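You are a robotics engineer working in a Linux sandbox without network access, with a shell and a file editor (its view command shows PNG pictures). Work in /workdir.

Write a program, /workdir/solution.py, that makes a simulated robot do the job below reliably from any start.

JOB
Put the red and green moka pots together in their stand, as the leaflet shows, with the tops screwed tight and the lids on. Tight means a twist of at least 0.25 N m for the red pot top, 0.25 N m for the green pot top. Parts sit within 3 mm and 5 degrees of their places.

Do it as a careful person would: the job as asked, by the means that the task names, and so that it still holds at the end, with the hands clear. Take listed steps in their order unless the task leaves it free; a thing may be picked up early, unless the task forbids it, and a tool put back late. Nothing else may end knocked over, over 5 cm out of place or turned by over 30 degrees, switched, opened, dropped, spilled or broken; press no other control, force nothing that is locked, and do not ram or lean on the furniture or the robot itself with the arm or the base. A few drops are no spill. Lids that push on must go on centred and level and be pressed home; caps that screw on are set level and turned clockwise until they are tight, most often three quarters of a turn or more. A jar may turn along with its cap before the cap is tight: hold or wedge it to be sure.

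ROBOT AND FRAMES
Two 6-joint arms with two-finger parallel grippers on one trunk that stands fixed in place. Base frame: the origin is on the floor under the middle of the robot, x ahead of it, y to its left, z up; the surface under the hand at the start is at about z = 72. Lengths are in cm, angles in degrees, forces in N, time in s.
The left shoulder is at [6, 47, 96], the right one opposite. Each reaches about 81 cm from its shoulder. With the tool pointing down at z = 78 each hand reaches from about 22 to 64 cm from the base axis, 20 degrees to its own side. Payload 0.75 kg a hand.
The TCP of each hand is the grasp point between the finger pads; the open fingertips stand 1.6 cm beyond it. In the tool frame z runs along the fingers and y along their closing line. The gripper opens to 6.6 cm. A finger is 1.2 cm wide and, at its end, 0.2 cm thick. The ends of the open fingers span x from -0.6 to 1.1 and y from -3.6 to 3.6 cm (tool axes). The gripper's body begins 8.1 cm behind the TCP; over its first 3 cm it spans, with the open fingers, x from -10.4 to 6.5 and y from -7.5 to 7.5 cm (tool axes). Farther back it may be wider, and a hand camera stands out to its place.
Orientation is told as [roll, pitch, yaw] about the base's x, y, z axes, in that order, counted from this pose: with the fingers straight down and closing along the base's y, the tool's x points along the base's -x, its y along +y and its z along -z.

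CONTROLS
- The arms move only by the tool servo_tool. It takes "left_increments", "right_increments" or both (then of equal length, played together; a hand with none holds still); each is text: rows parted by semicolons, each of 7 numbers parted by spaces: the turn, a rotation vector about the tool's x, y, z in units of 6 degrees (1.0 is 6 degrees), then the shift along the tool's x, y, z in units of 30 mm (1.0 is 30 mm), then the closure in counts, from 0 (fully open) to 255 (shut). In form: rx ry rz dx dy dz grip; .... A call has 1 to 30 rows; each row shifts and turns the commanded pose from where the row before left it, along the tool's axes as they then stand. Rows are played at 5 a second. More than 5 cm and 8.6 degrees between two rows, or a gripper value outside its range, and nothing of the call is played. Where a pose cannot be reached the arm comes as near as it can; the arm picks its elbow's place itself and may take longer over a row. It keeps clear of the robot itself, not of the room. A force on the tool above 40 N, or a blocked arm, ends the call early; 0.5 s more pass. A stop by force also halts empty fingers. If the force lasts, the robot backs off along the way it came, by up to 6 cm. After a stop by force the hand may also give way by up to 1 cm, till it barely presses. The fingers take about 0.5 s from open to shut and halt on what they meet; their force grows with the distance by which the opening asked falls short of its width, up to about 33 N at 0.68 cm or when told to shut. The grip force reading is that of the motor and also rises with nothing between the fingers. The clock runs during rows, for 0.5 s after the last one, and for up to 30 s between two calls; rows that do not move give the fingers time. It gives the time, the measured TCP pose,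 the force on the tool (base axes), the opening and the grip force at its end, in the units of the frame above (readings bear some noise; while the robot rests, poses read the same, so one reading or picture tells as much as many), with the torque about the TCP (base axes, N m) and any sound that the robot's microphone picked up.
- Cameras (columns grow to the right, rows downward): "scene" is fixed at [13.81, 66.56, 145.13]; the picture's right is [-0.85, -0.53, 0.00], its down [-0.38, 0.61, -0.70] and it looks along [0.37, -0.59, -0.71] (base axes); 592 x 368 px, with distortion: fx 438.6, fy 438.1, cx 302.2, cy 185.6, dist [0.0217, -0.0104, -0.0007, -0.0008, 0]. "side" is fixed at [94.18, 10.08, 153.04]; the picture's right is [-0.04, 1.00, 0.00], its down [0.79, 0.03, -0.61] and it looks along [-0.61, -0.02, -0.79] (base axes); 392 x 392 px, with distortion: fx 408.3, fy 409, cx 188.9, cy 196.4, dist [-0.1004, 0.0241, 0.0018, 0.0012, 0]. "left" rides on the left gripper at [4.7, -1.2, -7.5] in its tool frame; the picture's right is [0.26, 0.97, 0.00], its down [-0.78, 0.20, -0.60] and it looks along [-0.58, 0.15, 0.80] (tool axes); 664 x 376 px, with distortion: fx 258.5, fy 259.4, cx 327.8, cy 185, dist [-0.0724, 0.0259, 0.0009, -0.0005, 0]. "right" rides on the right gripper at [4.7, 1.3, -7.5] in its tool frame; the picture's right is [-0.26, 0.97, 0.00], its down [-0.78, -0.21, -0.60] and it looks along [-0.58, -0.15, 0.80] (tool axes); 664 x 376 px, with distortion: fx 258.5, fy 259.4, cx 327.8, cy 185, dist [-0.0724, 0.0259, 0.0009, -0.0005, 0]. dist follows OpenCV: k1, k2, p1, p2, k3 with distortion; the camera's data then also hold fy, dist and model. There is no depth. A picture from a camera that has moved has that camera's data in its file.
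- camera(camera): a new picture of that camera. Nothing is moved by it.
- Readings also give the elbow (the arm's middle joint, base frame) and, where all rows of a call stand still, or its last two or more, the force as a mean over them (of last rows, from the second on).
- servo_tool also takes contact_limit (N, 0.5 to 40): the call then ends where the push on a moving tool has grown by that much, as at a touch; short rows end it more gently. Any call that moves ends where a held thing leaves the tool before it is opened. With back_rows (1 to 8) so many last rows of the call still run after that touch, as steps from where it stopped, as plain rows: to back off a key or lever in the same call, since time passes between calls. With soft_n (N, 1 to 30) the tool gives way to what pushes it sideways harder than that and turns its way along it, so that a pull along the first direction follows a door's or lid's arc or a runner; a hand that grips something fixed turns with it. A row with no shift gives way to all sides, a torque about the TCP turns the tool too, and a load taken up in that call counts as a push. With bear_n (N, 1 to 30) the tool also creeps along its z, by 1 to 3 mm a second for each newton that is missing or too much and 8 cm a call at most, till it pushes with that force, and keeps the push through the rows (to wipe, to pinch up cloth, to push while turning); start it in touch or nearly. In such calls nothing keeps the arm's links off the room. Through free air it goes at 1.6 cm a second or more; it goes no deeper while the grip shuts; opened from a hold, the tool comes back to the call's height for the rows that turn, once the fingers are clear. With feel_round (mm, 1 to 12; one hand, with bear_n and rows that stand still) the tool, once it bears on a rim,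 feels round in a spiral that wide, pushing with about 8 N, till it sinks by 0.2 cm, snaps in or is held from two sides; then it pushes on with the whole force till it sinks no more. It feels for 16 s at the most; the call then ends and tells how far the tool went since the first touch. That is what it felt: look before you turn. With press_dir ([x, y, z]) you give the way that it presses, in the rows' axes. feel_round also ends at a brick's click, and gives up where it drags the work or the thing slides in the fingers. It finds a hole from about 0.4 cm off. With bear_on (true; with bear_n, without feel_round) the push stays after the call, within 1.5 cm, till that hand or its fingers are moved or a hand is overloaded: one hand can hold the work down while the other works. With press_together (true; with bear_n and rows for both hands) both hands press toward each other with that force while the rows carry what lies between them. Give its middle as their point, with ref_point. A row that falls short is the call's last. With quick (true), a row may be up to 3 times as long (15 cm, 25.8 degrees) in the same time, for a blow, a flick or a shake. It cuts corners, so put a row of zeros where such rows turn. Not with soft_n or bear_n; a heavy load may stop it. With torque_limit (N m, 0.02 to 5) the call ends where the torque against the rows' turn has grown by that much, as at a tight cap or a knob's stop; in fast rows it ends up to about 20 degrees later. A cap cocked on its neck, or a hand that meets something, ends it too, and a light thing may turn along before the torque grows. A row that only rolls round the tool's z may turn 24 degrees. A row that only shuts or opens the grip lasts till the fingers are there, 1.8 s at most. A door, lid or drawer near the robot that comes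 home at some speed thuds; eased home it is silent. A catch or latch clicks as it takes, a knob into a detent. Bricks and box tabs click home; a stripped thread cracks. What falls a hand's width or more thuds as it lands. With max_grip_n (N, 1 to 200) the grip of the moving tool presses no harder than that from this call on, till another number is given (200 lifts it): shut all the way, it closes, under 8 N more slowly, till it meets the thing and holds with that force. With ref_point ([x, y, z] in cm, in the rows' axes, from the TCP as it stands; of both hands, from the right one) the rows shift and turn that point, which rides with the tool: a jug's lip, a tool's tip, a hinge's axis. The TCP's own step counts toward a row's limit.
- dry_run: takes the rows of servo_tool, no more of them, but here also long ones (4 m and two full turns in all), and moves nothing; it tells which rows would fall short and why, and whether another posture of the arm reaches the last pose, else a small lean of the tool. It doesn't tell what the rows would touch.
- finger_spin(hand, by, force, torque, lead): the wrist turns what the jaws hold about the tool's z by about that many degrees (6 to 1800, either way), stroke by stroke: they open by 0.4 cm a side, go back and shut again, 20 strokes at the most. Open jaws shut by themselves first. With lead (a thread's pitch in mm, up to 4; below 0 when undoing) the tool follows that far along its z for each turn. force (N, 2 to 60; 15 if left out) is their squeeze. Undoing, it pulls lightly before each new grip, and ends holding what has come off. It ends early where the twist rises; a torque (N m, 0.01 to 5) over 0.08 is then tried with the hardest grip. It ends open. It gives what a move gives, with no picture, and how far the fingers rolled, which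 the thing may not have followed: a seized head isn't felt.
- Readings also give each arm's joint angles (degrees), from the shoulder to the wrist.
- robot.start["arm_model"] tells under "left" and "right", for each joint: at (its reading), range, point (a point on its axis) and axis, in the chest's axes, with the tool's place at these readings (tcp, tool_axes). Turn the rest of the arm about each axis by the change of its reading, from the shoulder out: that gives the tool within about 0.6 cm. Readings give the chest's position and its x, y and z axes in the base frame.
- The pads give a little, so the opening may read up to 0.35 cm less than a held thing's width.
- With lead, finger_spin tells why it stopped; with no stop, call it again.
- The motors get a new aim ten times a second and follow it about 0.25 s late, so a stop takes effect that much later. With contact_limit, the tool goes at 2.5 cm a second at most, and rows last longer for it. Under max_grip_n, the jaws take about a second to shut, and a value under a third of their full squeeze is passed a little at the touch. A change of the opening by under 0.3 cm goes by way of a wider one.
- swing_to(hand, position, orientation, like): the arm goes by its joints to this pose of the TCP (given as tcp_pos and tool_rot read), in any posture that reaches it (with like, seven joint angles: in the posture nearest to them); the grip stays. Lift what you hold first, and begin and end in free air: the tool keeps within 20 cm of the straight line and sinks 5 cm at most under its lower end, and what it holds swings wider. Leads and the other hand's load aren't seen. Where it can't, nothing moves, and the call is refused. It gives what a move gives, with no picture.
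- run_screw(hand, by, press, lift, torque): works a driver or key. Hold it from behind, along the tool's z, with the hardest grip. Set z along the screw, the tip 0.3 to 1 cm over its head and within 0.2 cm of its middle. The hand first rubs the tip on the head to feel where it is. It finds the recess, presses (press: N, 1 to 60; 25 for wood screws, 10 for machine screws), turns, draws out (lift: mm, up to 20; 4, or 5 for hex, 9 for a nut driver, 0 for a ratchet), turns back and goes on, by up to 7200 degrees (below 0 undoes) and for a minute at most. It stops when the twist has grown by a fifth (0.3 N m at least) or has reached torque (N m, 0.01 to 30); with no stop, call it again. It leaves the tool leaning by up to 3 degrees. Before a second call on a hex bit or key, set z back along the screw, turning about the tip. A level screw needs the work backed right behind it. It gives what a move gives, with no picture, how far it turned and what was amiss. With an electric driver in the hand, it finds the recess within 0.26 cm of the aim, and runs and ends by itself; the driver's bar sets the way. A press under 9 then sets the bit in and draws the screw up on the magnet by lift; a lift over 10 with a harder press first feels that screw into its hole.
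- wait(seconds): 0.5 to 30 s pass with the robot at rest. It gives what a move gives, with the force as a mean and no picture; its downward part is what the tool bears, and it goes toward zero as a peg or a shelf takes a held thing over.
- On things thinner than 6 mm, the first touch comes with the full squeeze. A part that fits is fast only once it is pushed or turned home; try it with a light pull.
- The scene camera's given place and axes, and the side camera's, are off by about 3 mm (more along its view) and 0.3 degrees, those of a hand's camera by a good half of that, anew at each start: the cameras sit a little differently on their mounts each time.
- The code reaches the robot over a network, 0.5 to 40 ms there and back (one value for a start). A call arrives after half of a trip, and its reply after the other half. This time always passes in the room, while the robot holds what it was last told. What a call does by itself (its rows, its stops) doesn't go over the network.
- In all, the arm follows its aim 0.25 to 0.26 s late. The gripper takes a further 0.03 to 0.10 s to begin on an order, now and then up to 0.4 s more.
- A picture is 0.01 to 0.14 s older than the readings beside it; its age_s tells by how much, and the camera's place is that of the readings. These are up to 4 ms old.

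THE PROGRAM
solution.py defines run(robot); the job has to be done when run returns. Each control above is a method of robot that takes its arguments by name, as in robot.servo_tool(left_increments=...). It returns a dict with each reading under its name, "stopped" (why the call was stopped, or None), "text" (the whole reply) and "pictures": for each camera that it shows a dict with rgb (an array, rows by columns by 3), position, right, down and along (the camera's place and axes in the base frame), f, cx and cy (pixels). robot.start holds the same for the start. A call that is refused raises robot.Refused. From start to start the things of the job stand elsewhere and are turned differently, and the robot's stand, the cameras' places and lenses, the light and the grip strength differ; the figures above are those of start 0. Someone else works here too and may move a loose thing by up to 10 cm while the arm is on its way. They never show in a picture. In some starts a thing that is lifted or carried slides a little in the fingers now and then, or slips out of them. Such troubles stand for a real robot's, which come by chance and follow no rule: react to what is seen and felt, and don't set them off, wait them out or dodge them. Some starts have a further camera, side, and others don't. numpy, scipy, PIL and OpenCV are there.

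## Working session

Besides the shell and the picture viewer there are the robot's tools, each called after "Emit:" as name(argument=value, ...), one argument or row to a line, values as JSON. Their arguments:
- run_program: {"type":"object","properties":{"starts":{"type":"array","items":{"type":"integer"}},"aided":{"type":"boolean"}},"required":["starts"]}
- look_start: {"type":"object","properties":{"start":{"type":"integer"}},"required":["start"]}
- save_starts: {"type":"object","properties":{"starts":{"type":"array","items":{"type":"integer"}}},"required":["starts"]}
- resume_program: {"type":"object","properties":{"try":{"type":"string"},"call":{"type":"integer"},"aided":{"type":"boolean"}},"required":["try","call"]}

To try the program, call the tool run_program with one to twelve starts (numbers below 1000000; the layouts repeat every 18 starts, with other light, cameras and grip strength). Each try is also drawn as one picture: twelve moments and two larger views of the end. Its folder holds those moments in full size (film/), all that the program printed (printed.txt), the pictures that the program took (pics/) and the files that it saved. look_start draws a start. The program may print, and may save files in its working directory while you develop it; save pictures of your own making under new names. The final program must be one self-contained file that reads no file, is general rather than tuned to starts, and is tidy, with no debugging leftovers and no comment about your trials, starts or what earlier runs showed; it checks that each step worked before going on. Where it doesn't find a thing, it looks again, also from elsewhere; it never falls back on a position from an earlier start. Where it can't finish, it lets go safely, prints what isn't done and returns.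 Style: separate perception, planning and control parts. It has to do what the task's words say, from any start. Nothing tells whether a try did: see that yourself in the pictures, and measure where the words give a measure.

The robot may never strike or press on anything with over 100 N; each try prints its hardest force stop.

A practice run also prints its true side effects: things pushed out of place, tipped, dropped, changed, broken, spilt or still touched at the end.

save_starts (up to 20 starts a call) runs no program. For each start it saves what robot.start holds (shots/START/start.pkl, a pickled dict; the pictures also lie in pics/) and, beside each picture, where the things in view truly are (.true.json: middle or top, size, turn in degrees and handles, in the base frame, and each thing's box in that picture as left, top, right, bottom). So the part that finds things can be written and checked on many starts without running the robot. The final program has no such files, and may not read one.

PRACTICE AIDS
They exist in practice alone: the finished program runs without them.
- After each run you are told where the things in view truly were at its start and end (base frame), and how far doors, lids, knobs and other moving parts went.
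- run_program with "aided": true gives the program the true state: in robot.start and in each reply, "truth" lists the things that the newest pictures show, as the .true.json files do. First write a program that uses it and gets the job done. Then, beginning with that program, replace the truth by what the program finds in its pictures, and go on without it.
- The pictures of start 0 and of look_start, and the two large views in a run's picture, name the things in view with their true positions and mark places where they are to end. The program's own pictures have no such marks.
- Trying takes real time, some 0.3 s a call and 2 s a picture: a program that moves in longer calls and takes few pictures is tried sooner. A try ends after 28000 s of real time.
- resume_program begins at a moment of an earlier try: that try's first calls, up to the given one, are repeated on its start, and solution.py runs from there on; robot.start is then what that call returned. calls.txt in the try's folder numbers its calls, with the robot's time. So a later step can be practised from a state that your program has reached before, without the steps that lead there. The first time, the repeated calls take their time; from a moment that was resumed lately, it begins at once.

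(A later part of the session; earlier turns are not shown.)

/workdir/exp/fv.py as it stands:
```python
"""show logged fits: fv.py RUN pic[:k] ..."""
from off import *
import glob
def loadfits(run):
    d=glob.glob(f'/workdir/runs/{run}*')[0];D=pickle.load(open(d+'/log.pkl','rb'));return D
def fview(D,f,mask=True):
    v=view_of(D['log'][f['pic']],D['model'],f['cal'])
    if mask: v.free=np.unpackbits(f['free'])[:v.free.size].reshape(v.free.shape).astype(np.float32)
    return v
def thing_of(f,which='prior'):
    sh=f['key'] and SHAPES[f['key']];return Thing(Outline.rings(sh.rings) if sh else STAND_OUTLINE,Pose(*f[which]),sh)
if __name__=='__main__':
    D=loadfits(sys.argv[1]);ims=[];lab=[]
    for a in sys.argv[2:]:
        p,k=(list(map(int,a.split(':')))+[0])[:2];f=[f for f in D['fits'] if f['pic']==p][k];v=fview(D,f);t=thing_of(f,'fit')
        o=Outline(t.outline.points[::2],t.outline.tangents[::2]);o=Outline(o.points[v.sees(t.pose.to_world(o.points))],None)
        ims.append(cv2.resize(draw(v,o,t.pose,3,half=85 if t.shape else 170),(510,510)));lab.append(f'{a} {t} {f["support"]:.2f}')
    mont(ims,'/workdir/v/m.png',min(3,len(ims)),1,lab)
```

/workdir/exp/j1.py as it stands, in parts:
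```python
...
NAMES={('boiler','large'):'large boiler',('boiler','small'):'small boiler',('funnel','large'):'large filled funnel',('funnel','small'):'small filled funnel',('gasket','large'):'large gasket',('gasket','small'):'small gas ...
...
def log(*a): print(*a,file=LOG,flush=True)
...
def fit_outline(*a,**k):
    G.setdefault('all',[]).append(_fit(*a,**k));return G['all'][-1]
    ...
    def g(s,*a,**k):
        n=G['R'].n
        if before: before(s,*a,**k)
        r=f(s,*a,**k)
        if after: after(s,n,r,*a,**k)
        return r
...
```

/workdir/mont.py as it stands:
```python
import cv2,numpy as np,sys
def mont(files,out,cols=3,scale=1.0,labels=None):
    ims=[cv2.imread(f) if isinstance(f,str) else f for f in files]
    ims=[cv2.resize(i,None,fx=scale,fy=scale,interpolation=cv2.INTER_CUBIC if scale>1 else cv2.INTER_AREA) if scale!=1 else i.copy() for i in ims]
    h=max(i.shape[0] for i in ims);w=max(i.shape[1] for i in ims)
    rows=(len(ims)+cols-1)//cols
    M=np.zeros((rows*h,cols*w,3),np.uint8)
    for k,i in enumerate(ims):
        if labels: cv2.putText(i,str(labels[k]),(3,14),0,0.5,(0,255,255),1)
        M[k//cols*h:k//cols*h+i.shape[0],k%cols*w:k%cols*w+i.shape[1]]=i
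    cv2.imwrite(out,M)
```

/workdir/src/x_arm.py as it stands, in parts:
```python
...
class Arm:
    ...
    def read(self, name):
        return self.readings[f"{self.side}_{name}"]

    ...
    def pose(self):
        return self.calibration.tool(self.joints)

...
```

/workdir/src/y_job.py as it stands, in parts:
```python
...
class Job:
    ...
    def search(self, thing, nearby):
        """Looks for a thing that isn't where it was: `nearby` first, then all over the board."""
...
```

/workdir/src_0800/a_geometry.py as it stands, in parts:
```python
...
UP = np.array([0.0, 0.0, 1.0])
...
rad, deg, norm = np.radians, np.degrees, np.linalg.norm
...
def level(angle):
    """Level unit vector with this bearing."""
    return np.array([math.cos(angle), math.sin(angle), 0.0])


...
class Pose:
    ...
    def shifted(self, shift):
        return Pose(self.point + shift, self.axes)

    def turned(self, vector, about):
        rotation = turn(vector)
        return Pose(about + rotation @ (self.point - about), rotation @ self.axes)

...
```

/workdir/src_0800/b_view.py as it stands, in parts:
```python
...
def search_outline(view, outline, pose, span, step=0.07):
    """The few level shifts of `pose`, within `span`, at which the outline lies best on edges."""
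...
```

View /workdir/v/m.png

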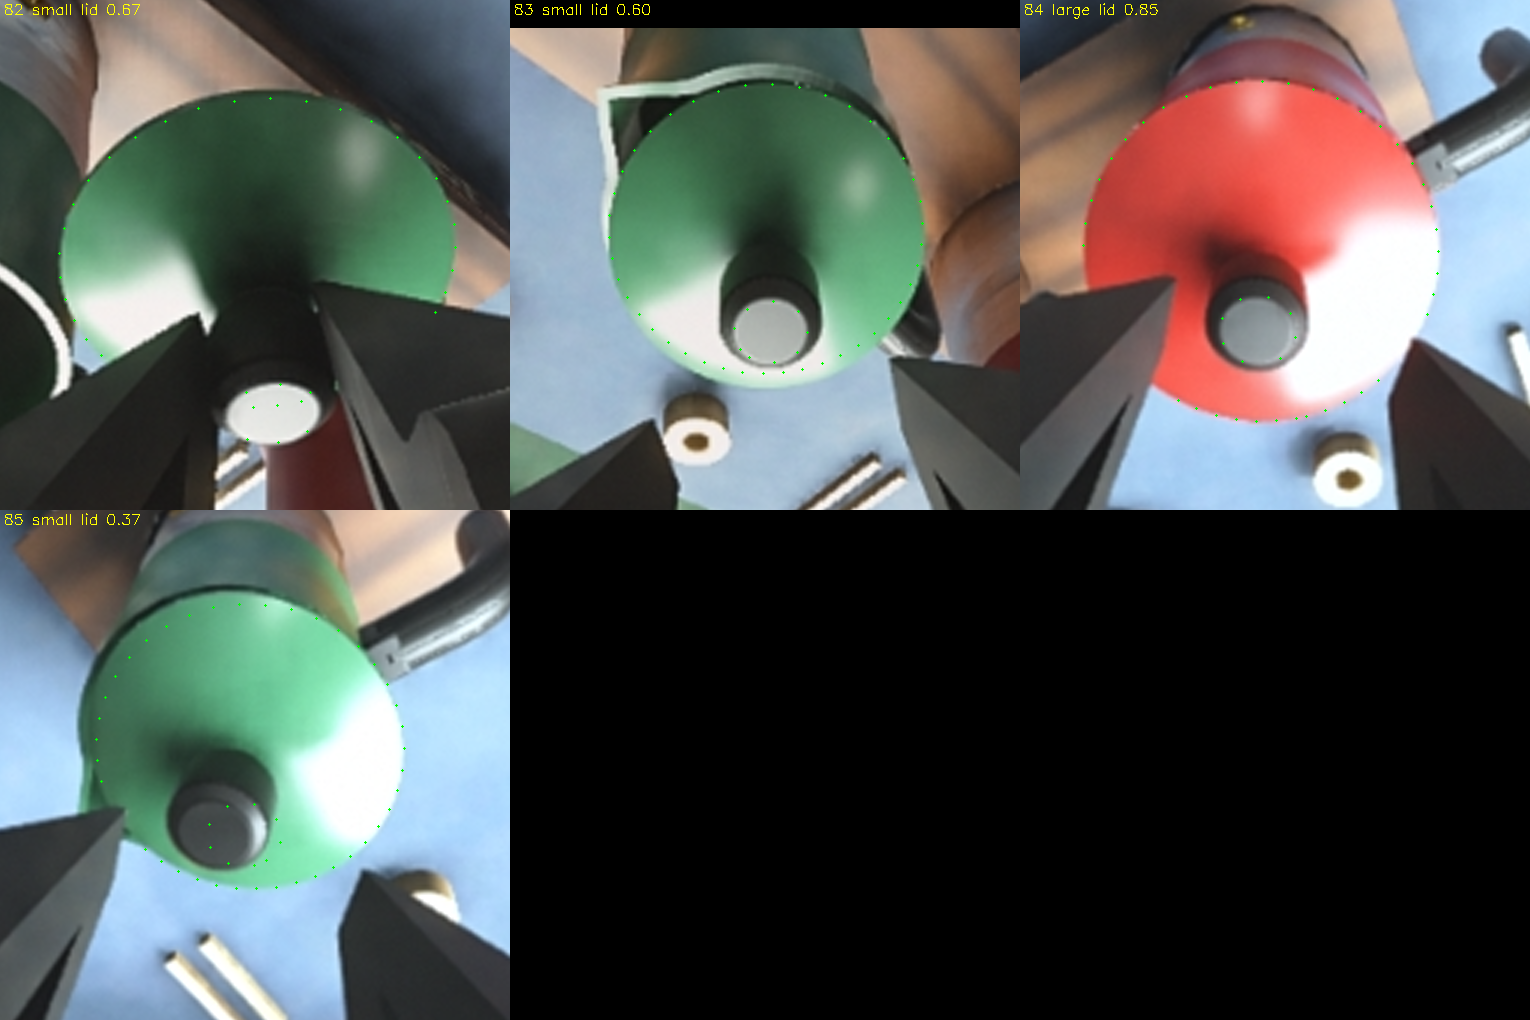

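```bash
cd /workdir && cat src/b_view.py
```

```text
# ======================================================================================
# Perception: pictures and edges
# ======================================================================================

# Outline of the finger on the tool's +y side, with y counted from its pad.
FINGER_OUTLINE = np.array(
    [(x, y, 1.65) for x in (-0.6, 0.8) for y in (0.0, 0.3)]
    + [(x, y, -3.7) for x in (-2.9, 1.3) for y in (0.3, 2.2)]
    + [(1.9, 1.2, -3.7), (1.9, 2.6, -3.7)]
    + [(x, y, -6.0) for x in (-3.5, 1.6) for y in (0.3, 4.0)])


def sample(image, pixels):
    """Bilinear samples of an image at an array of (column, row) places."""
    flat = np.asarray(pixels, np.float32).reshape(-1, 2)
    padded = np.vstack([flat, np.zeros((-len(flat) % 512, 2), np.float32)]).reshape(-1, 512, 2)
    values = cv2.remap(image, padded, None, cv2.INTER_LINEAR, borderMode=cv2.BORDER_CONSTANT)
    values = values.reshape(-1, *image.shape[2:])[:len(flat)]
    return values.reshape(pixels.shape[:-1] + image.shape[2:])


class View:
    """A picture and the camera that took it."""

    def __init__(self, picture):
        self.rgb = np.ascontiguousarray(picture["rgb"])
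        self.focal = np.array([picture["f"], picture.get("fy", picture["f"])], float)
        self.middle = np.array([picture["cx"], picture["cy"]], float)
        self.distortion = np.array(picture.get("dist", np.zeros(5)), float)
        axes = nearest_rotation(np.array([picture[k] for k in ("right", "down", "along")]).T)
        self.camera = Pose(np.array(picture["position"], float), axes)
        self.tone = cv2.GaussianBlur(self.rgb.astype(np.float32) / 255, (0, 0), 0.6) ** 0.7
        self.free = np.zeros(self.rgb.shape[:2], np.float32)  # 1 where the picture shows the room
        self.free[4:-4, 4:-4] = 1

    def hide(self, points):
        """Leaves the convex thing with these corner points out of the picture's free part."""
        hull = cv2.convexHull(self.project(points).round().astype(np.int32))
        cv2.fillConvexPoly(self.free, hull, 0)
        cv2.polylines(self.free, [hull], True, 0, 6)

    def project(self, points):
        local = self.camera.to_local(points)
        depth = np.maximum(local[..., 2], 0.05)
        x, y = local[..., 0] / depth, local[..., 1] / depth
        r2 = np.minimum(x * x + y * y, 9.0)
        k1, k2, p1, p2, k3 = self.distortion
        gain = 1 + r2 * (k1 + r2 * (k2 + r2 * k3))
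        bent = np.stack([x * gain + 2 * p1 * x * y + p2 * (r2 + 2 * x * x),
                         y * gain + p1 * (r2 + 2 * y * y) + 2 * p2 * x * y], -1)
        return np.clip(bent * self.focal + self.middle, -4000, 4000)

    def undistort(self, pixels):
        matrix = np.diag(np.r_[self.focal, 1.0])
        matrix[:2, 2] = self.middle
        pixels = np.asarray(pixels, float).reshape(-1, 1, 2)
        flat = cv2.undistortPointsIter(pixels, matrix, self.distortion, None, None, (3, 30, 1e-8))
        return flat.reshape(-1, 2)

    def sees(self, points):
        return sample(self.free, self.project(points)) > 0.99

    def normals(self, points, tangents):
        """Pixels of points on a curve and the curve's normals in the picture."""
        pixels = self.project(points)
        along = self.project(points + 0.01 * tangents) - pixels
        along /= norm(along, axis=-1, keepdims=True) + 1e-12
        return pixels, np.stack([-along[..., 1], along[..., 0]], -1)

    def trace(self, points, tangents, reach):
        """Looks for the edge within `reach` pixels of each point on a curve."""
        pixels, normals = self.normals(points, tangents)
        steps = np.arange(-reach - 0.75, reach + 0.8, 0.25)
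        profile = sample(self.tone, pixels[:, None] + steps[:, None] * normals[:, None])
        change, steps = profile[:, 4:] - profile[:, :-4], steps[2:-2]
        strength = norm(change, axis=2)
        peak = np.zeros(strength.shape, bool)
        peak[:, 1:-1] = (strength[:, 1:-1] >= strength[:, :-2]) & (strength[:, 1:-1] > strength[:, 2:])
        merit = peak * np.sqrt(strength) * np.exp(-0.5 * (steps / reach) ** 2)
        rows, best = np.arange(len(points)), np.clip(merit.argmax(1), 1, len(steps) - 2)
        before, top, after = (strength[rows, best + k] for k in (-1, 0, 1))
        fine = np.clip(0.5 * (before - after) / (before - 2 * top + after - 1e-9), -1, 1)
        visible = sample(self.free, pixels) > 0.99
        found = visible & (merit.max(1) > 0)
        slope = np.stack([((self.project(points + 0.01 * axis) - pixels) * normals).sum(1) / 0.01
                          for axis in np.eye(3)], 1)
        glare = visible & (profile.min(axis=(1, 2)) > 0.97)
        return Trace(steps[best] + 0.25 * fine, slope, top * found, np.sign(change[rows, best].sum(1)), visible, glare)


class HandView(View):
    """A hand camera's picture, with the arm's readings when it was taken."""

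    def __init__(self, picture, side, joints, read_tool, opening):
        super().__init__(picture)
        self.side, self.joints, self.tool = side, joints, read_tool
        self.mount = Pose(read_tool.to_local(self.camera.point), read_tool.axes.T @ self.camera.axes)
        for sign in (1, -1):
            self.hide(read_tool.to_world((FINGER_OUTLINE + [0, opening / 2, 0]) * [1, sign, 1]))


@dataclass
class Trace:
    offset: np.ndarray    # pixels from each point to its edge
    slope: np.ndarray     # pixels that the point moves that way for a cm along x, y and z
    strength: np.ndarray
    sign: np.ndarray      # 1 where the picture gets brighter that way
    visible: np.ndarray
    glare: np.ndarray     # where the picture is too bright to show an edge


def edge_weights(strength, miss, reach):
    return strength ** 2 / (strength ** 2 + 0.04 ** 2) / (1 + (miss / (0.4 * reach)) ** 2) ** 2


@dataclass
class Outline:
    """Edges of a thing as points with tangents, in the thing's own frame."""
    points: np.ndarray
    tangents: np.ndarray

    @staticmethod
    def rings(rings, spacing=0.2):
        points, tangents = [], []
        for radius, height in rings:
            count = max(16, int(2 * np.pi * radius / spacing))
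            angle = np.arange(count) * 2 * np.pi / count
            cos, sin, one = np.cos(angle), np.sin(angle), np.ones(count)
            points.append(np.c_[radius * cos, radius * sin, height * one])
            tangents.append(np.c_[-sin, cos, 0 * one])
        return Outline(np.vstack(points), np.vstack(tangents))

    @staticmethod
    def lines(lines, height, spacing=0.2):
        points, tangents = [], []
        for start, end in np.array(lines, float):
            count = max(1, int(norm(end - start) / spacing))
            share = (np.arange(count)[:, None] + 0.5) / count
            points.append(np.c_[start + share * (end - start), np.full(count, height)])
            tangents.append(np.tile(np.r_[(end - start) / norm(end - start), 0.0], (count, 1)))
        return Outline(np.vstack(points), np.vstack(tangents))

    @staticmethod
    def rectangle(length, width, height, spacing):
        corners = np.array([(1, 1), (-1, 1), (-1, -1), (1, -1)]) * [length / 2, width / 2]
        return Outline.lines(list(zip(corners, np.roll(corners, -1, 0))), height, spacing)

    def shifted(self, shift):
        return Outline(self.points + shift, self.tangents)

    def __add__(self, other):
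        return Outline(np.vstack([self.points, other.points]), np.vstack([self.tangents, other.tangents]))


@dataclass
class Fit:
    pose: Pose
    support: float  # share of the visible outline that lies on an edge
    seen: float     # share of the outline that is visible


def edge_scores(views, points, tangents):
    """How well each row of points, with their tangents, lies on edges in the views."""
    total, count = 0.0, 0.0
    for view in views:
        pixels, normals = view.normals(points, tangents)
        soft = cv2.GaussianBlur(view.tone, (0, 0), 1.0)
        slope_x, slope_y = (sample(cv2.Sobel(soft, -1, *order), pixels) for order in ((1, 0), (0, 1)))
        across = norm(slope_x * normals[..., :1] + slope_y * normals[..., 1:], axis=-1)
        along = norm(slope_x * normals[..., 1:] - slope_y * normals[..., :1], axis=-1)
        visible = sample(view.free, pixels) > 0.99
        total = total + (visible * (across - 2 * along).clip(0) / (across + 0.25)).sum(1)
        count = count + visible.sum(1)
    return total / (count + 0.25 * points.shape[1])


def search_outline(view, outline, pose, span, step=0.07):
    """The few level shifts of `pose`, within `span`, at which the outline lies best on edges."""
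    ticks = np.arange(-span, span + 1e-6, step)
    shifts = np.stack(np.meshgrid(ticks, ticks, [0.0]), -1).reshape(-1, 1, 3)
    scores = edge_scores([view], pose.to_world(outline.points[::2]) + shifts, outline.tangents[::2] @ pose.axes.T)
    peaks = scores * (scores == ndimage.maximum_filter(scores.reshape(len(ticks), -1), 3).ravel())
    return [pose.shifted(shift) for shift in shifts[np.argsort(-peaks)[:3], 0]]


def fit_outline(views, outline, pose, spread, reaches=(4, 3, 2, 1.5, 1.5)):
    """Refines `pose` so that the outline lies on the edges in the views.

    `spread` is how far the pose may be off: three shifts and three turns along its own axes.
    Bright things bleed into dark ones in a picture; that shift is fitted along with the pose.
    """
    start, bleed = pose, 0.1
    frame = np.kron(np.eye(2), start.axes)
    prior = np.zeros((7, 7))
    prior[:6, :6] = frame @ np.diag(1 / np.square(spread)) @ frame.T
    prior[6, 6] = 1 / 0.1 ** 2
    for reach in reaches:
        points, tangents = pose.to_world(outline.points), outline.tangents @ pose.axes.T
        traces = [view.trace(points, tangents, reach) for view in views]
        rows = np.vstack([np.c_[trace.slope, np.cross(points - pose.point, trace.slope), -trace.sign]
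                          for trace in traces])
        offset = np.concatenate([trace.offset for trace in traces])
        strength = np.concatenate([trace.strength for trace in traces])
        wanted = np.r_[pose.error_to(start), 0.1]
        step = np.r_[np.zeros(6), bleed]
        for _ in range(4):
            weighted = rows.T * edge_weights(strength, offset - rows @ step, reach)
            step = np.linalg.solve(weighted @ rows + prior, weighted @ offset + prior @ wanted)
        pose, bleed = Pose(pose.point + step[:3], turn(step[3:6]) @ pose.axes), step[6]
    visible = np.concatenate([trace.visible for trace in traces])
    hits = (np.abs(offset - rows @ step) < 0.6) & (strength > 0.025)
    glare = sum(trace.glare.sum() for trace in traces)
    return Fit(pose, hits.sum() / max(visible.sum() - 0.7 * glare, 1), visible.mean())
```

```bash
cd /workdir && cat exp/off.py | head -40; cat > exp/gaps.py <<'EOF'
"""gap at seating and relative error of the line-up: gaps.py RUN..."""
import sys,glob,re,numpy as np,collections
np.set_printoptions(precision=2,suppress=True)
rows=collections.defaultdict(list)
vec=lambda s:np.array(s.split(),float)
for r in sys.argv[1:]:
  for d in sorted(glob.glob(f'/workdir/runs/{r}*')):
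    L=open(d+'/log.txt').read().split('\n')
    for i,l in enumerate(L):
        m=re.search(r'(line_up|measure_base)/(measure_base|measure_stand) .*sup ([\d.]+).*off \[(.*?)\]',l)
        if m and 'NONE' not in l and 'measure_hold' in L[i-2]:
            h=re.search(r'measure_hold (\w+) (\w+) .*sup ([\d.]+).*off \[(.*?)\] t(\d+)',L[i-2])
            s=next((re.search(r'sink left (-?[\d.]+)',x) for x in L[i+1:i+4] if 'sink left' in x),None)
            if not(h and s): continue
            after=next((x for x in L[i+1:i+12] if 'let_go' in x or 'SETBACK' in x),'')
            t=re.search(r' t(\d+) y',after)
            rel=vec(h[4])-vec(m[4])
            rows[h[2]].append((float(s[1])-(0 if h[2]=='funnel' else .6),np.hypot(*rel[:2]),rel[2],float(h[3]),int(h[5]),int(t[1]) if t else -1,d[-11:]+' '+h[1][0]))
for k,v in rows.items():
    a=np.array([x[:6] for x in v]);print(k,len(v),'gap pct',np.percentile(a[:,0],[0,10,50,90,100]),'rel',np.percentile(a[:,1],[50,90,100]))
    for x in sorted(v,reverse=True)[:6]: print('    gap %.2f rel %.2f dz %.2f sup %.2f heldtilt %d after %d %s'%x)
    for x in v:
        if x[5]>2: print('   T gap %.2f rel %.2f dz %.2f sup %.2f heldtilt %d after %d %s'%x)
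EOF
python3 exp/gaps.py 028 029
```

```text
"""offline: load the core + a log, rebuild views"""
import sys,pickle
sys.path.insert(0,'/workdir')
from mont import mont
exec(''.join(open('/workdir/'+f).read() for f in open('/workdir/src/ORDER').read().split()+['exp/dbg.py']))
class Fake:
    def __init__(s,l): s.l=l
    def camera(s,camera): return {'pictures':{camera:s.l['pic']}}
def view_of(l,model,cal=None):
    rd=dict(l['read']);rd['arm_model']=model
    A=Arm(Fake(l),rd,l['cam']);x=CALX[l['cam']].copy();x[:6]=rad(x[:6]);x[9:]=rad(x[9:]);A.calibration.values=x if cal is None else cal
    return A.look()
def load(run):
    D=pickle.load(open(f'/workdir/runs/{run}/log.pkl','rb'));m=D['model'] or pickle.load(open('/workdir/shots/0/start.pkl','rb'))['arm_model']
    return D['log'],m
def draw(v,outl,pose,scale=3,crop=None,half=110):
    im=cv2.resize(v.rgb[:,:,::-1],None,fx=scale,fy=scale,interpolation=cv2.INTER_CUBIC)
    px=v.project(pose.to_world(outl.points))
    for p in px: cv2.circle(im,tuple(((p+.5)*scale-.5).round().astype(int)),1,(0,255,0),-1)
    c=(px.mean(0) if crop is None else np.array(crop))*scale
    im=cv2.copyMakeBorder(im,*[half*scale]*4,cv2.BORDER_CONSTANT);c=c.astype(int)
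    return im[c[1]:c[1]+2*half*scale,c[0]:c[0]+2*half*scale]

NAMES={('boiler','large'):'large boiler',('boiler','small'):'small boiler',('funnel','large'):'large filled funnel',('funnel','small'):'small filled funnel',('gasket','large'):'large gasket',('gasket','small'):'small gasket',('plate','large'):'large filter plate',('plate','small'):'small filter plate',('top','large'):'red pot top',('top','small'):'green pot top',('lid','large'):'red pot lid',('lid','small'):'green pot lid'}
def foot(T,key):
    t=T[NAMES[key]];c=at_height(t['centre'],t['foot_top_z'][0])
    return c+1.6*level(rad(t['yaw'])) if key[0]=='top' else c
boiler 39 gap pct [-0.12 -0.05  0.03  0.1   0.69] rel [0.09 0.14 0.18]
    gap 0.69 rel 0.09 dz 0.10 sup 0.69 heldtilt 0 after -1 029_start87 l
    gap 0.15 rel 0.13 dz 0.17 sup 0.62 heldtilt 1 after 0 029_start78 s
    gap 0.13 rel 0.07 dz 0.23 sup 0.63 heldtilt 1 after 0 028_start83 s
    gap 0.12 rel 0.09 dz 0.25 sup 0.70 heldtilt 1 after 0 029_start85 l
    gap 0.10 rel 0.16 dz 0.10 sup 0.69 heldtilt 0 after 0 029_start89 l
    gap 0.10 rel 0.14 dz 0.20 sup 0.73 heldtilt 1 after 0 028_start81 l
funnel 38 gap pct [-0.21 -0.05  0.04  0.08  0.32] rel [0.09 0.2  0.27]
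    gap 0.32 rel 0.27 dz 0.28 sup 0.95 heldtilt 2 after 0 028_start77 l
    gap 0.30 rel 0.12 dz 0.30 sup 0.89 heldtilt 2 after 0 029_start89 l
    gap 0.12 rel 0.09 dz 0.15 sup 0.82 heldtilt 0 after 0 029_start75 l
    gap 0.08 rel 0.23 dz 0.15 sup 0.75 heldtilt 1 after 0 028_start78 s
    gap 0.08 rel 0.13 dz 0.19 sup 0.76 heldtilt 1 after 0 029_start85 l
    gap 0.08 rel 0.06 dz 0.08 sup 0.60 heldtilt 1 after 0 029_start87 l
gasket 37 gap pct [-0.08 -0.03  0.03  0.17  0.3 ] rel [0.07 0.12 0.17]
    gap 0.30 rel 0.07 dz 0.10 sup 0.69 heldtilt 1 after 5 028_start78 s
    gap 0.22 rel 0.08 dz 0.19 sup 0.68 heldtilt 0 after 0 028_start81 l
    gap 0.19 rel 0.08 dz 0.10 sup 0.70 heldtilt 1 after 0 028_start81 s
    gap 0.18 rel 0.11 dz 0.10 sup 0.61 heldtilt 0 after 0 029_start88 l
    gap 0.16 rel 0.03 dz -0.05 sup 0.73 heldtilt 1 after 5 028_start83 s
    gap 0.15 rel 0.07 dz 0.04 sup 0.73 heldtilt 1 after 0 029_start75 s
   T gap 0.30 rel 0.07 dz 0.10 sup 0.69 heldtilt 1 after 5 028_start78 s
   T gap 0.16 rel 0.03 dz -0.05 sup 0.73 heldtilt 1 after 5 028_start83 s
plate 40 gap pct [-0.13 -0.06  0.01  0.08  0.25] rel [0.11 0.16 0.2 ]
    gap 0.25 rel 0.07 dz -0.19 sup 0.69 heldtilt 1 after 7 028_start79 l
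    gap 0.23 rel 0.08 dz 0.13 sup 0.82 heldtilt 1 after 0 028_start81 s
    gap 0.17 rel 0.12 dz 0.19 sup 0.80 heldtilt 1 after 0 028_start83 s
    gap 0.09 rel 0.16 dz 0.01 sup 0.87 heldtilt 1 after 0 029_start89 s
    gap 0.08 rel 0.11 dz 0.04 sup 0.83 heldtilt 0 after 0 029_start84 l
    gap 0.07 rel 0.10 dz 0.09 sup 0.80 heldtilt 2 after 0 029_start86 s
   T gap 0.06 rel 0.18 dz -0.05 sup 1.00 heldtilt 1 after 4 028_start73 s
   T gap -0.03 rel 0.05 dz 0.02 sup 0.92 heldtilt 1 after 3 028_start75 l
   T gap 0.25 rel 0.07 dz -0.19 sup 0.69 heldtilt 1 after 7 028_start79 l
top 38 gap pct [-0.03  0.    0.05  0.26  1.41] rel [0.18 0.27 0.33]
    gap 1.41 rel 0.21 dz 0.29 sup 0.67 heldtilt 0 after -1 029_start85 s
    gap 1.32 rel 0.23 dz -0.04 sup 0.68 heldtilt 1 after -1 028_start75 l
    gap 0.88 rel 0.33 dz 0.59 sup 0.61 heldtilt 4 after -1 029_start85 s
    gap 0.39 rel 0.27 dz 0.01 sup 0.75 heldtilt 0 after 0 028_start79 l
    gap 0.21 rel 0.23 dz 0.19 sup 0.58 heldtilt 0 after 0 028_start83 s
    gap 0.20 rel 0.21 dz 0.32 sup 0.74 heldtilt 1 after 0 029_start89 s
lid 32 gap pct [0.02 0.05 0.09 0.2  0.5 ] rel [0.09 0.14 0.22]
    gap 0.50 rel 0.13 dz 0.11 sup 0.67 heldtilt 1 after 8 029_start89 s
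    gap 0.36 rel 0.04 dz 0.14 sup 0.76 heldtilt 3 after 0 029_start78 s
    gap 0.22 rel 0.05 dz 0.11 sup 0.65 heldtilt 0 after 0 028_start81 s
    gap 0.20 rel 0.10 dz 0.12 sup 0.90 heldtilt 1 after 0 028_start81 l
    gap 0.19 rel 0.06 dz 0.20 sup 0.66 heldtilt 1 after 0 028_start83 s
    gap 0.18 rel 0.22 dz 0.18 sup 0.69 heldtilt 1 after 0 028_start77 s
   T gap 0.50 rel 0.13 dz 0.11 sup 0.67 heldtilt 1 after 8 029_start89 s
```

```bash
cd /workdir/exp && cat > tilt1.py <<'EOF'
from fv import *
import time
def tilted(view,thing,span=0.8):
    out=[]
    for a in rad(np.arange(0,360,60)):
        p=thing.pose.turned(level(a)*rad(8),thing.middle).shifted(UP*0.3)
        for q in search_outline(view,thing.outline,p,span,0.1)[:2]:
            out.append(fit_outline([view],thing.outline,q,[1,1,.3,.06,.06,1e-3],reaches=(3,2.5,2,1.5,1.5)))
    return max(out,key=lambda f:f.support)
for run in sys.argv[1:]:
  for d in sorted(glob.glob(f'/workdir/runs/{run}*')):
    D=loadfits(d.split('/')[-1])
    for f in D['fits']:
        if f['who'] in('let_go','pick') and f['key'] and f['key'][0] in('lid','plate','gasket'):
            T=D['log'][f['pic']]['truth'].get(NAMES[f['key']]);tt=T['tilt'] if T else -1
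            if f['support']<0.75 or tt>2:
                v=fview(D,f);t=thing_of(f);t0=time.time();g=tilted(v,t)
                print(d[-11:],f['pic'],f['who'],t,'true tilt',tt,'| sup %.2f tilt %.1f z %.2f'%(f['support'],deg(Pose(*f['fit']).tilt),f['fit'][0][2]),'| sup %.2f tilt %.1f z %.2f'%(g.support,deg(g.pose.tilt),g.pose.point[2]),'%.1fs'%(time.time()-t0),'<<<' if g.support>f['support']+.1 else '')
EOF
python3 tilt1.py 029 028_start7[3589] 028_start83
```

```text
029_start75 65 let_go small plate true tilt 0 | sup 0.65 tilt 1.5 z 80.63 | sup 0.71 tilt 5.7 z 80.74 0.2s 
029_start78 59 let_go small plate true tilt 0 | sup 0.62 tilt 0.9 z 80.61 | sup 0.64 tilt 8.6 z 80.83 0.2s 
029_start85 53 let_go small gasket true tilt 0 | sup 0.69 tilt 0.2 z 80.24 | sup 0.68 tilt 2.4 z 80.40 0.3s 
029_start85 61 let_go small plate true tilt 2 | sup 0.68 tilt 1.2 z 80.90 | sup 0.66 tilt 5.9 z 80.94 0.2s 
029_start85 77 pick small plate true tilt 4 | sup 0.72 tilt 0.2 z 80.75 | sup 0.74 tilt 7.4 z 81.07 0.2s 
029_start86 60 let_go large plate true tilt 0 | sup 0.66 tilt 2.7 z 81.25 | sup 0.63 tilt 7.1 z 81.32 0.2s 
029_start86 64 let_go small plate true tilt 0 | sup 0.71 tilt 0.4 z 80.19 | sup 0.60 tilt 6.0 z 81.01 0.2s 
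029_start87 54 let_go large gasket true tilt 0 | sup 0.75 tilt 2.0 z 80.98 | sup 0.75 tilt 2.8 z 81.03 0.3s 
029_start88 43 let_go large gasket true tilt 0 | sup 0.66 tilt 0.9 z 80.76 | sup 0.72 tilt 1.0 z 80.75 0.3s 
029_start88 48 pick large plate true tilt 0 | sup 0.75 tilt 0.4 z 74.05 | sup 0.75 tilt 7.4 z 74.12 0.2s 
029_start88 77 let_go large lid true tilt 0 | sup 0.74 tilt 0.2 z 86.47 | sup 0.78 tilt 3.1 z 86.67 0.3s 
029_start88 82 pick large lid true tilt 0 | sup 0.71 tilt 0.2 z 86.45 | sup 0.79 tilt 3.0 z 86.61 0.3s 
029_start89 45 let_go large gasket true tilt 0 | sup 0.74 tilt 0.6 z 80.45 | sup 0.72 tilt 1.3 z 80.40 0.2s 
029_start89 83 let_go small lid true tilt 8 | sup 0.60 tilt 3.3 z 84.56 | sup 0.68 tilt 7.4 z 84.91 0.2s 
029_start89 85 pick small lid true tilt 8 | sup 0.37 tilt 0.6 z 84.31 | sup 0.80 tilt 7.7 z 84.66 0.2s <<<
028_start73 49 let_go small gasket true tilt 0 | sup 0.73 tilt 0.5 z 79.77 | sup 0.71 tilt 1.9 z 79.83 0.3s 
028_start73 53 let_go large plate true tilt 0 | sup 0.67 tilt 1.2 z 81.25 | sup 0.73 tilt 7.5 z 81.41 0.2s 
028_start73 57 let_go small plate true tilt 4 | sup 0.79 tilt 2.1 z 80.53 | sup 0.79 tilt 4.8 z 80.68 0.2s 
028_start75 55 let_go large plate true tilt 3 | sup 0.54 tilt 0.4 z 81.37 | sup 0.63 tilt 6.8 z 81.85 0.2s 
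028_start75 59 let_go small plate true tilt 0 | sup 0.69 tilt 1.4 z 80.53 | sup 0.60 tilt 9.3 z 80.85 0.1s 
028_start78 51 let_go small gasket true tilt 5 | sup 0.72 tilt 4.7 z 79.80 | sup 0.76 tilt 5.5 z 79.86 0.2s 
028_start78 52 pick small gasket true tilt 5 | sup 0.76 tilt 5.0 z 79.88 | sup 0.79 tilt 4.9 z 79.90 0.2s 
028_start78 55 let_go small gasket true tilt 0 | sup 0.74 tilt 0.5 z 79.78 | sup 0.72 tilt 1.8 z 79.88 0.2s 
028_start79 58 let_go large plate true tilt 7 | sup 0.89 tilt 1.2 z 81.29 | sup 0.87 tilt 6.5 z 81.70 0.2s 
028_start83 47 let_go small gasket true tilt 5 | sup 0.72 tilt 2.9 z 79.72 | sup 0.73 tilt 5.1 z 79.88 0.2s 
028_start83 55 let_go small plate true tilt 0 | sup 0.64 tilt 1.5 z 80.23 | sup 0.60 tilt 6.0 z 80.82 0.1s 
```

```bash
cd /workdir && sed -n '680,692p;728,738p;772,781p' runs/029_start75/trace.txt | cut -c1-330; echo; sed -n '644,654p;692,701p' runs/029_start76/trace.txt | cut -c1-300
```

```text
755 servo_tool left rows 1 {} p [40.14, 18.06, 89.24] rot [4.2, 0.9, 126.7] F [0.0, 0.4, 1.9] M [0.14, 0.09, -0.03] w 6.58 0.0 []
756 servo_tool left rows 1 {} p [40.05, 18.12, 89.11] rot [4.3, 0.7, 126.7] F [3.8, -1.6, 3.3] M [0.24, 0.2, -0.06] w 6.58 0.1 []
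757 servo_tool left rows 1 {} p [40.03, 18.07, 88.82] rot [4.2, 1.1, 126.7] F [2.2, -0.1, 4.0] M [0.19, 0.2, -0.03] w 6.58 0.1 []
758 servo_tool left rows 1 {} p [39.98, 18.12, 88.43] rot [4.2, 1.1, 126.7] F [2.3, -0.3, 3.3] M [0.14, 0.17, -0.03] w 6.58 0.0 []
759 servo_tool left rows 1 {} p [39.93, 18.14, 88.01] rot [4.2, 1.1, 126.8] F [2.0, -1.4, 3.5] M [0.19, 0.21, -0.03] w 6.58 0.1 []
760 servo_tool left rows 1 {} p [39.85, 18.11, 87.56] rot [4.0, 0.7, 126.5] F [-0.7, 0.7, 2.8] M [0.01, 0.18, 0.0] w 6.58 0.0 []
761 servo_tool left rows 1 {} p [39.9, 18.08, 87.14] rot [4.0, 0.7, 126.5] F [-1.4, 0.8, 1.9] M [0.11, 0.08, 0.01] w 6.58 0.0 []
762 servo_tool left rows 1 {} p [39.94, 18.01, 86.76] rot [4.0, 1.3, 126.6] F [1.1, -1.8, 4.0] M [0.19, 0.18, -0.08] w 6.58 0.1 []
763 servo_tool left rows 1 {} p [40.04, 18.08, 86.29] rot [4.0, 1.3, 126.8] F [0.6, -2.2, 3.6] M [0.19, 0.21, -0.01] w 6.58 0.0 []
764 servo_tool left rows 1 {} p [39.99, 18.19, 85.75] rot [4.1, 0.7, 127.0] F [-0.6, 0.5, 3.0] M [0.12, 0.22, -0.05] w 6.58 0.0 []
765 servo_tool left rows 1 {} p [40.06, 18.18, 85.38] rot [4.0, 1.0, 127.1] F [1.7, -0.9, 2.7] M [0.11, 0.18, 0.04] w 6.58 0.1 []
766 servo_tool left rows 1 {} p [40.07, 18.21, 84.92] rot [4.0, 1.1, 127.2] F [1.2, -1.8, 3.8] M [0.13, 0.21, 0.01] w 6.58 0.1 []
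767 servo_tool left rows 1 {} p [40.08, 18.21, 84.42] rot [3.9, 1.1, 127.2] F [2.5, -1.4, 3.7] M [0.14, 0.15, 0.0] w 6.58 0.1 []
804 servo_tool left rows 1 {} p [39.87, 18.13, 87.15] rot [0.2, 4.3, 55.9] F [1.0, -0.7, 3.7] M [0.19, 0.14, -0.01] w 6.61 0.0 []
805 servo_tool left rows 1 {} p [39.88, 18.07, 86.69] rot [0.2, 4.1, 55.8] F [1.0, -1.0, 2.6] M [0.05, 0.22, 0.02] w 6.61 0.1 []
806 servo_tool left rows 1 {} p [39.87, 18.07, 86.22] rot [0.3, 3.9, 55.7] F [1.4, -1.6, 4.0] M [0.08, 0.23, 0.05] w 6.61 0.1 []
807 servo_tool left rows 1 {} p [39.78, 18.07, 85.71] rot [0.3, 4.1, 55.6] F [1.8, -1.6, 3.9] M [0.17, 0.18, -0.05] w 6.61 0.1 []
808 servo_tool left rows 1 {} p [39.87, 18.04, 85.32] rot [0.0, 4.1, 55.9] F [2.5, -1.3, 4.0] M [0.14, 0.21, 0.01] w 6.61 0.1 []
809 servo_tool left rows 1 {} p [39.87, 18.05, 85.02] rot [0.0, 4.0, 55.9] F [1.3, -1.6, 3.8] M [0.11, 0.27, -0.01] w 6.61 0.0 []
810 servo_tool left rows 1 {} p [39.9, 18.15, 84.62] rot [0.0, 4.0, 56.1] F [1.6, -1.7, 2.9] M [0.16, 0.21, 0.01] w 6.61 0.1 []
811 servo_tool left rows 1 {} p [39.93, 18.15, 84.2] rot [0.0, 4.0, 56.1] F [0.9, -0.6, 4.1] M [0.16, 0.22, 0.0] w 6.61 0.1 []
812 servo_tool left rows 1 {} p [39.97, 18.15, 83.94] rot [0.0, 4.0, 56.2] F [1.1, -1.0, 3.5] M [0.14, 0.19, 0.02] w 6.61 0.0 []
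813 servo_tool left rows 1 {} p [39.93, 18.16, 83.77] rot [0.0, 4.0, 56.1] F [1.3, -1.9, 3.4] M [0.15, 0.23, 0.04] w 6.61 0.0 []
814 servo_tool left rows 1 {'max_grip_n': 200} p [39.93, 18.16, 83.76] rot [0.0, 4.0, 56.1] F [-3.5, 1.9, 2.9] M [-0.24, -0.33, 0.01] w 5.79 33.2 []
848 servo_tool left rows 22 {} p [40.09, 17.99, 91.23] rot [4.1, 1.7, 125.1] F [9.4, -6.1, -0.2] M [0.0, 0.15, 0.01] w 6.58 0.0 []
850 servo_tool left rows 4 {} p [40.18, 18.31, 89.53] rot [4.3, 1.3, 125.0] F [1.4, -2.4, 3.6] M [0.15, 0.22, 0.05] w 6.58 0.1 []
851 servo_tool left rows 1 {} p [40.25, 18.35, 89.1] rot [4.2, 1.3, 125.0] F [1.4, -1.9, 4.2] M [0.17, 0.2, -0.02] w 6.58 0.1 []
852 servo_tool left rows 1 {} p [40.32, 18.37, 88.71] rot [4.2, 1.3, 125.0] F [1.7, -0.7, 4.3] M [0.16, 0.18, 0.0] w 6.58 0.0 []
853 servo_tool left rows 1 {} p [40.35, 18.37, 88.25] rot [4.2, 1.3, 125.1] F [1.2, -1.3, 4.0] M [0.19, 0.19, -0.04] w 6.58 0.1 []
854 servo_tool left rows 1 {} p [40.21, 18.47, 87.73] rot [4.0, 1.2, 125.6] F [1.4, -1.7, 4.1] M [0.12, 0.24, -0.01] w 6.58 0.0 []
855 servo_tool left rows 1 {} p [40.19, 18.38, 87.31] rot [4.0, 1.1, 125.2] F [1.3, -0.6, 3.1] M [0.17, 0.17, -0.03] w 6.58 0.1 []
856 servo_tool left rows 1 {} p [40.26, 18.31, 87.0] rot [4.0, 1.3, 125.1] F [2.1, -1.3, 4.0] M [0.09, 0.21, 0.02] w 6.58 0.2 []
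857 servo_tool left rows 1 {} p [40.28, 18.33, 86.58] rot [4.0, 1.3, 125.1] F [0.4, -2.0, 3.4] M [0.12, 0.23, 0.0] w 6.58 0.1 []
858 servo_tool left rows 1 {} p [40.24, 18.41, 86.03] rot [4.0, 1.1, 125.4] F [2.0, -1.1, 3.0] M [0.11, 0.2, 0.0] w 6.58 0.1 []

714 servo_tool left rows 1 {} p [39.67, 17.45, 88.98] rot [2.0, -1.0, -21.4] F [0.4, -1.9, -6.3] M [-0.21, -0.09, 0.0] w 6.58 0.1 []
715 servo_tool left rows 26 {} p [40.41, 17.44, 91.38] rot [-3.7, 1.5, 123.1] F [-0.8, 1.8, -4.5] M [-0.06, -0.08, -0.03] w 6.58 0.0 []
717 servo_tool left rows 4 {} p [40.61, 17.21, 89.43] rot [-3.4, 0.9, 123.4] F [-0.6, 1.9, 1.9] M [0.06, 0.08, 0.0] w 6.58 0.0 []
718 servo_tool left rows 1 {} p [40.64, 17.14, 89.33] rot [-3.4, 1.0, 123.0] F [0.4, 0.1, 3.7] M [0.03, 0.01, -0.02] w 6.58 0.0 []
719 servo_tool left rows 1 {} p [40.59, 17.15, 89.2] rot [-3.3, 0.8, 123.0] F [-0.5, 1.9, 2.4] M [-0.08, -0.05, -0.03] w 6.58 0.1 []
720 servo_tool left rows 1 {} p [40.56, 17.17, 89.17] rot [-3.3, 0.7, 122.8] F [0.2, 0.9, 3.1] M [-0.04, -0.01, 0.03] w 6.58 0.1 []
721 servo_tool left rows 1 {} p [40.41, 17.32, 88.84] rot [-3.2, 0.5, 122.7] F [2.4, -1.0, 3.3] M [0.11, 0.15, 0.04] w 6.58 0.1 []
722 servo_tool left rows 1 {} p [40.42, 17.31, 88.44] rot [-3.2, 0.5, 122.7] F [2.5, -0.6, 3.4] M [0.13, 0.16, 0.04] w 6.58 0.1 []
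723 servo_tool left rows 1 {} p [40.4, 17.29, 88.03] rot [-3.1, 0.3, 122.7] F [-0.6, 0.2, 3.2] M [0.1, 0.15, 0.04] w 6.58 0.1 []
724 servo_tool left rows 1 {} p [40.55, 17.21, 87.63] rot [-3.4, 0.7, 122.5] F [1.3, -1.0, 3.6] M [0.11, 0.19, 0.06] w 6.58 0.0 []
725 servo_tool left rows 1 {} p [40.49, 17.13, 87.14] rot [-3.4, 0.6, 122.3] F [1.9, -1.4, 3.4] M [0.11, 0.21, 0.03] w 6.58 0.1 []
763 servo_tool left rows 1 {} p [40.52, 17.78, 86.59] rot [-2.5, 1.6, 155.4] F [-0.1, -0.8, -6.7] M [-0.1, -0.18, -0.02] w 6.61 0.0 []
764 servo_tool left rows 1 {} p [40.69, 17.69, 87.06] rot [-2.5, 1.8, 155.9] F [-0.1, 0.3, -6.6] M [-0.16, -0.15, -0.01] w 6.61 0.2 []
765 servo_tool left rows 1 {} p [40.68, 17.7, 87.49] rot [-2.5, 1.9, 155.9] F [0.6, 0.7, -5.0] M [-0.18, -0.11, 0.01] w 6.61 0.0 []
766 servo_tool left rows 1 {} p [40.65, 17.74, 88.12] rot [-2.6, 1.9, 155.9] F [0.0, 1.0, -5.5] M [-0.22, -0.14, 0.01] w 6.61 0.0 []
767 servo_tool left rows 1 {} p [40.72, 17.76, 88.43] rot [-2.9, 1.8, 155.8] F [-0.6, 0.1, -6.4] M [-0.16, -0.1, 0.02] w 6.61 0.1 []
768 servo_tool left rows 1 {} p [40.64, 17.77, 88.99] rot [-2.9, 1.8, 155.7] F [0.5, 0.8, -5.7] M [-0.17, -0.15, 0.06] w 6.61 0.0 []
769 servo_tool left rows 1 {} p [40.69, 17.69, 89.45] rot [-2.9, 1.8, 155.7] F [0.0, 0.3, -5.8] M [-0.17, -0.15, 0.0] w 6.61 0.1 []
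770 servo_tool left rows 30 {} p [40.65, 17.36, 90.67] rot [1.6, -3.1, -13.7] F [3.3, -2.9, -3.7] M [-0.07, -0.19, -0.05] w 6.61 0.1 []
771 servo_tool left rows 9 {} p [40.47, 17.35, 90.73] rot [-0.4, -3.5, 27.6] F [5.8, -4.6, -2.3] M [0.15, 0.12, -0.01] w 6.61 0.2 []
773 servo_tool left rows 3 {} p [40.82, 17.36, 89.53] rot [-0.9, -3.5, 33.5] F [1.3, -1.6, 4.4] M [0.17, 0.14, -0.04] w 6.61 0.0 []
```

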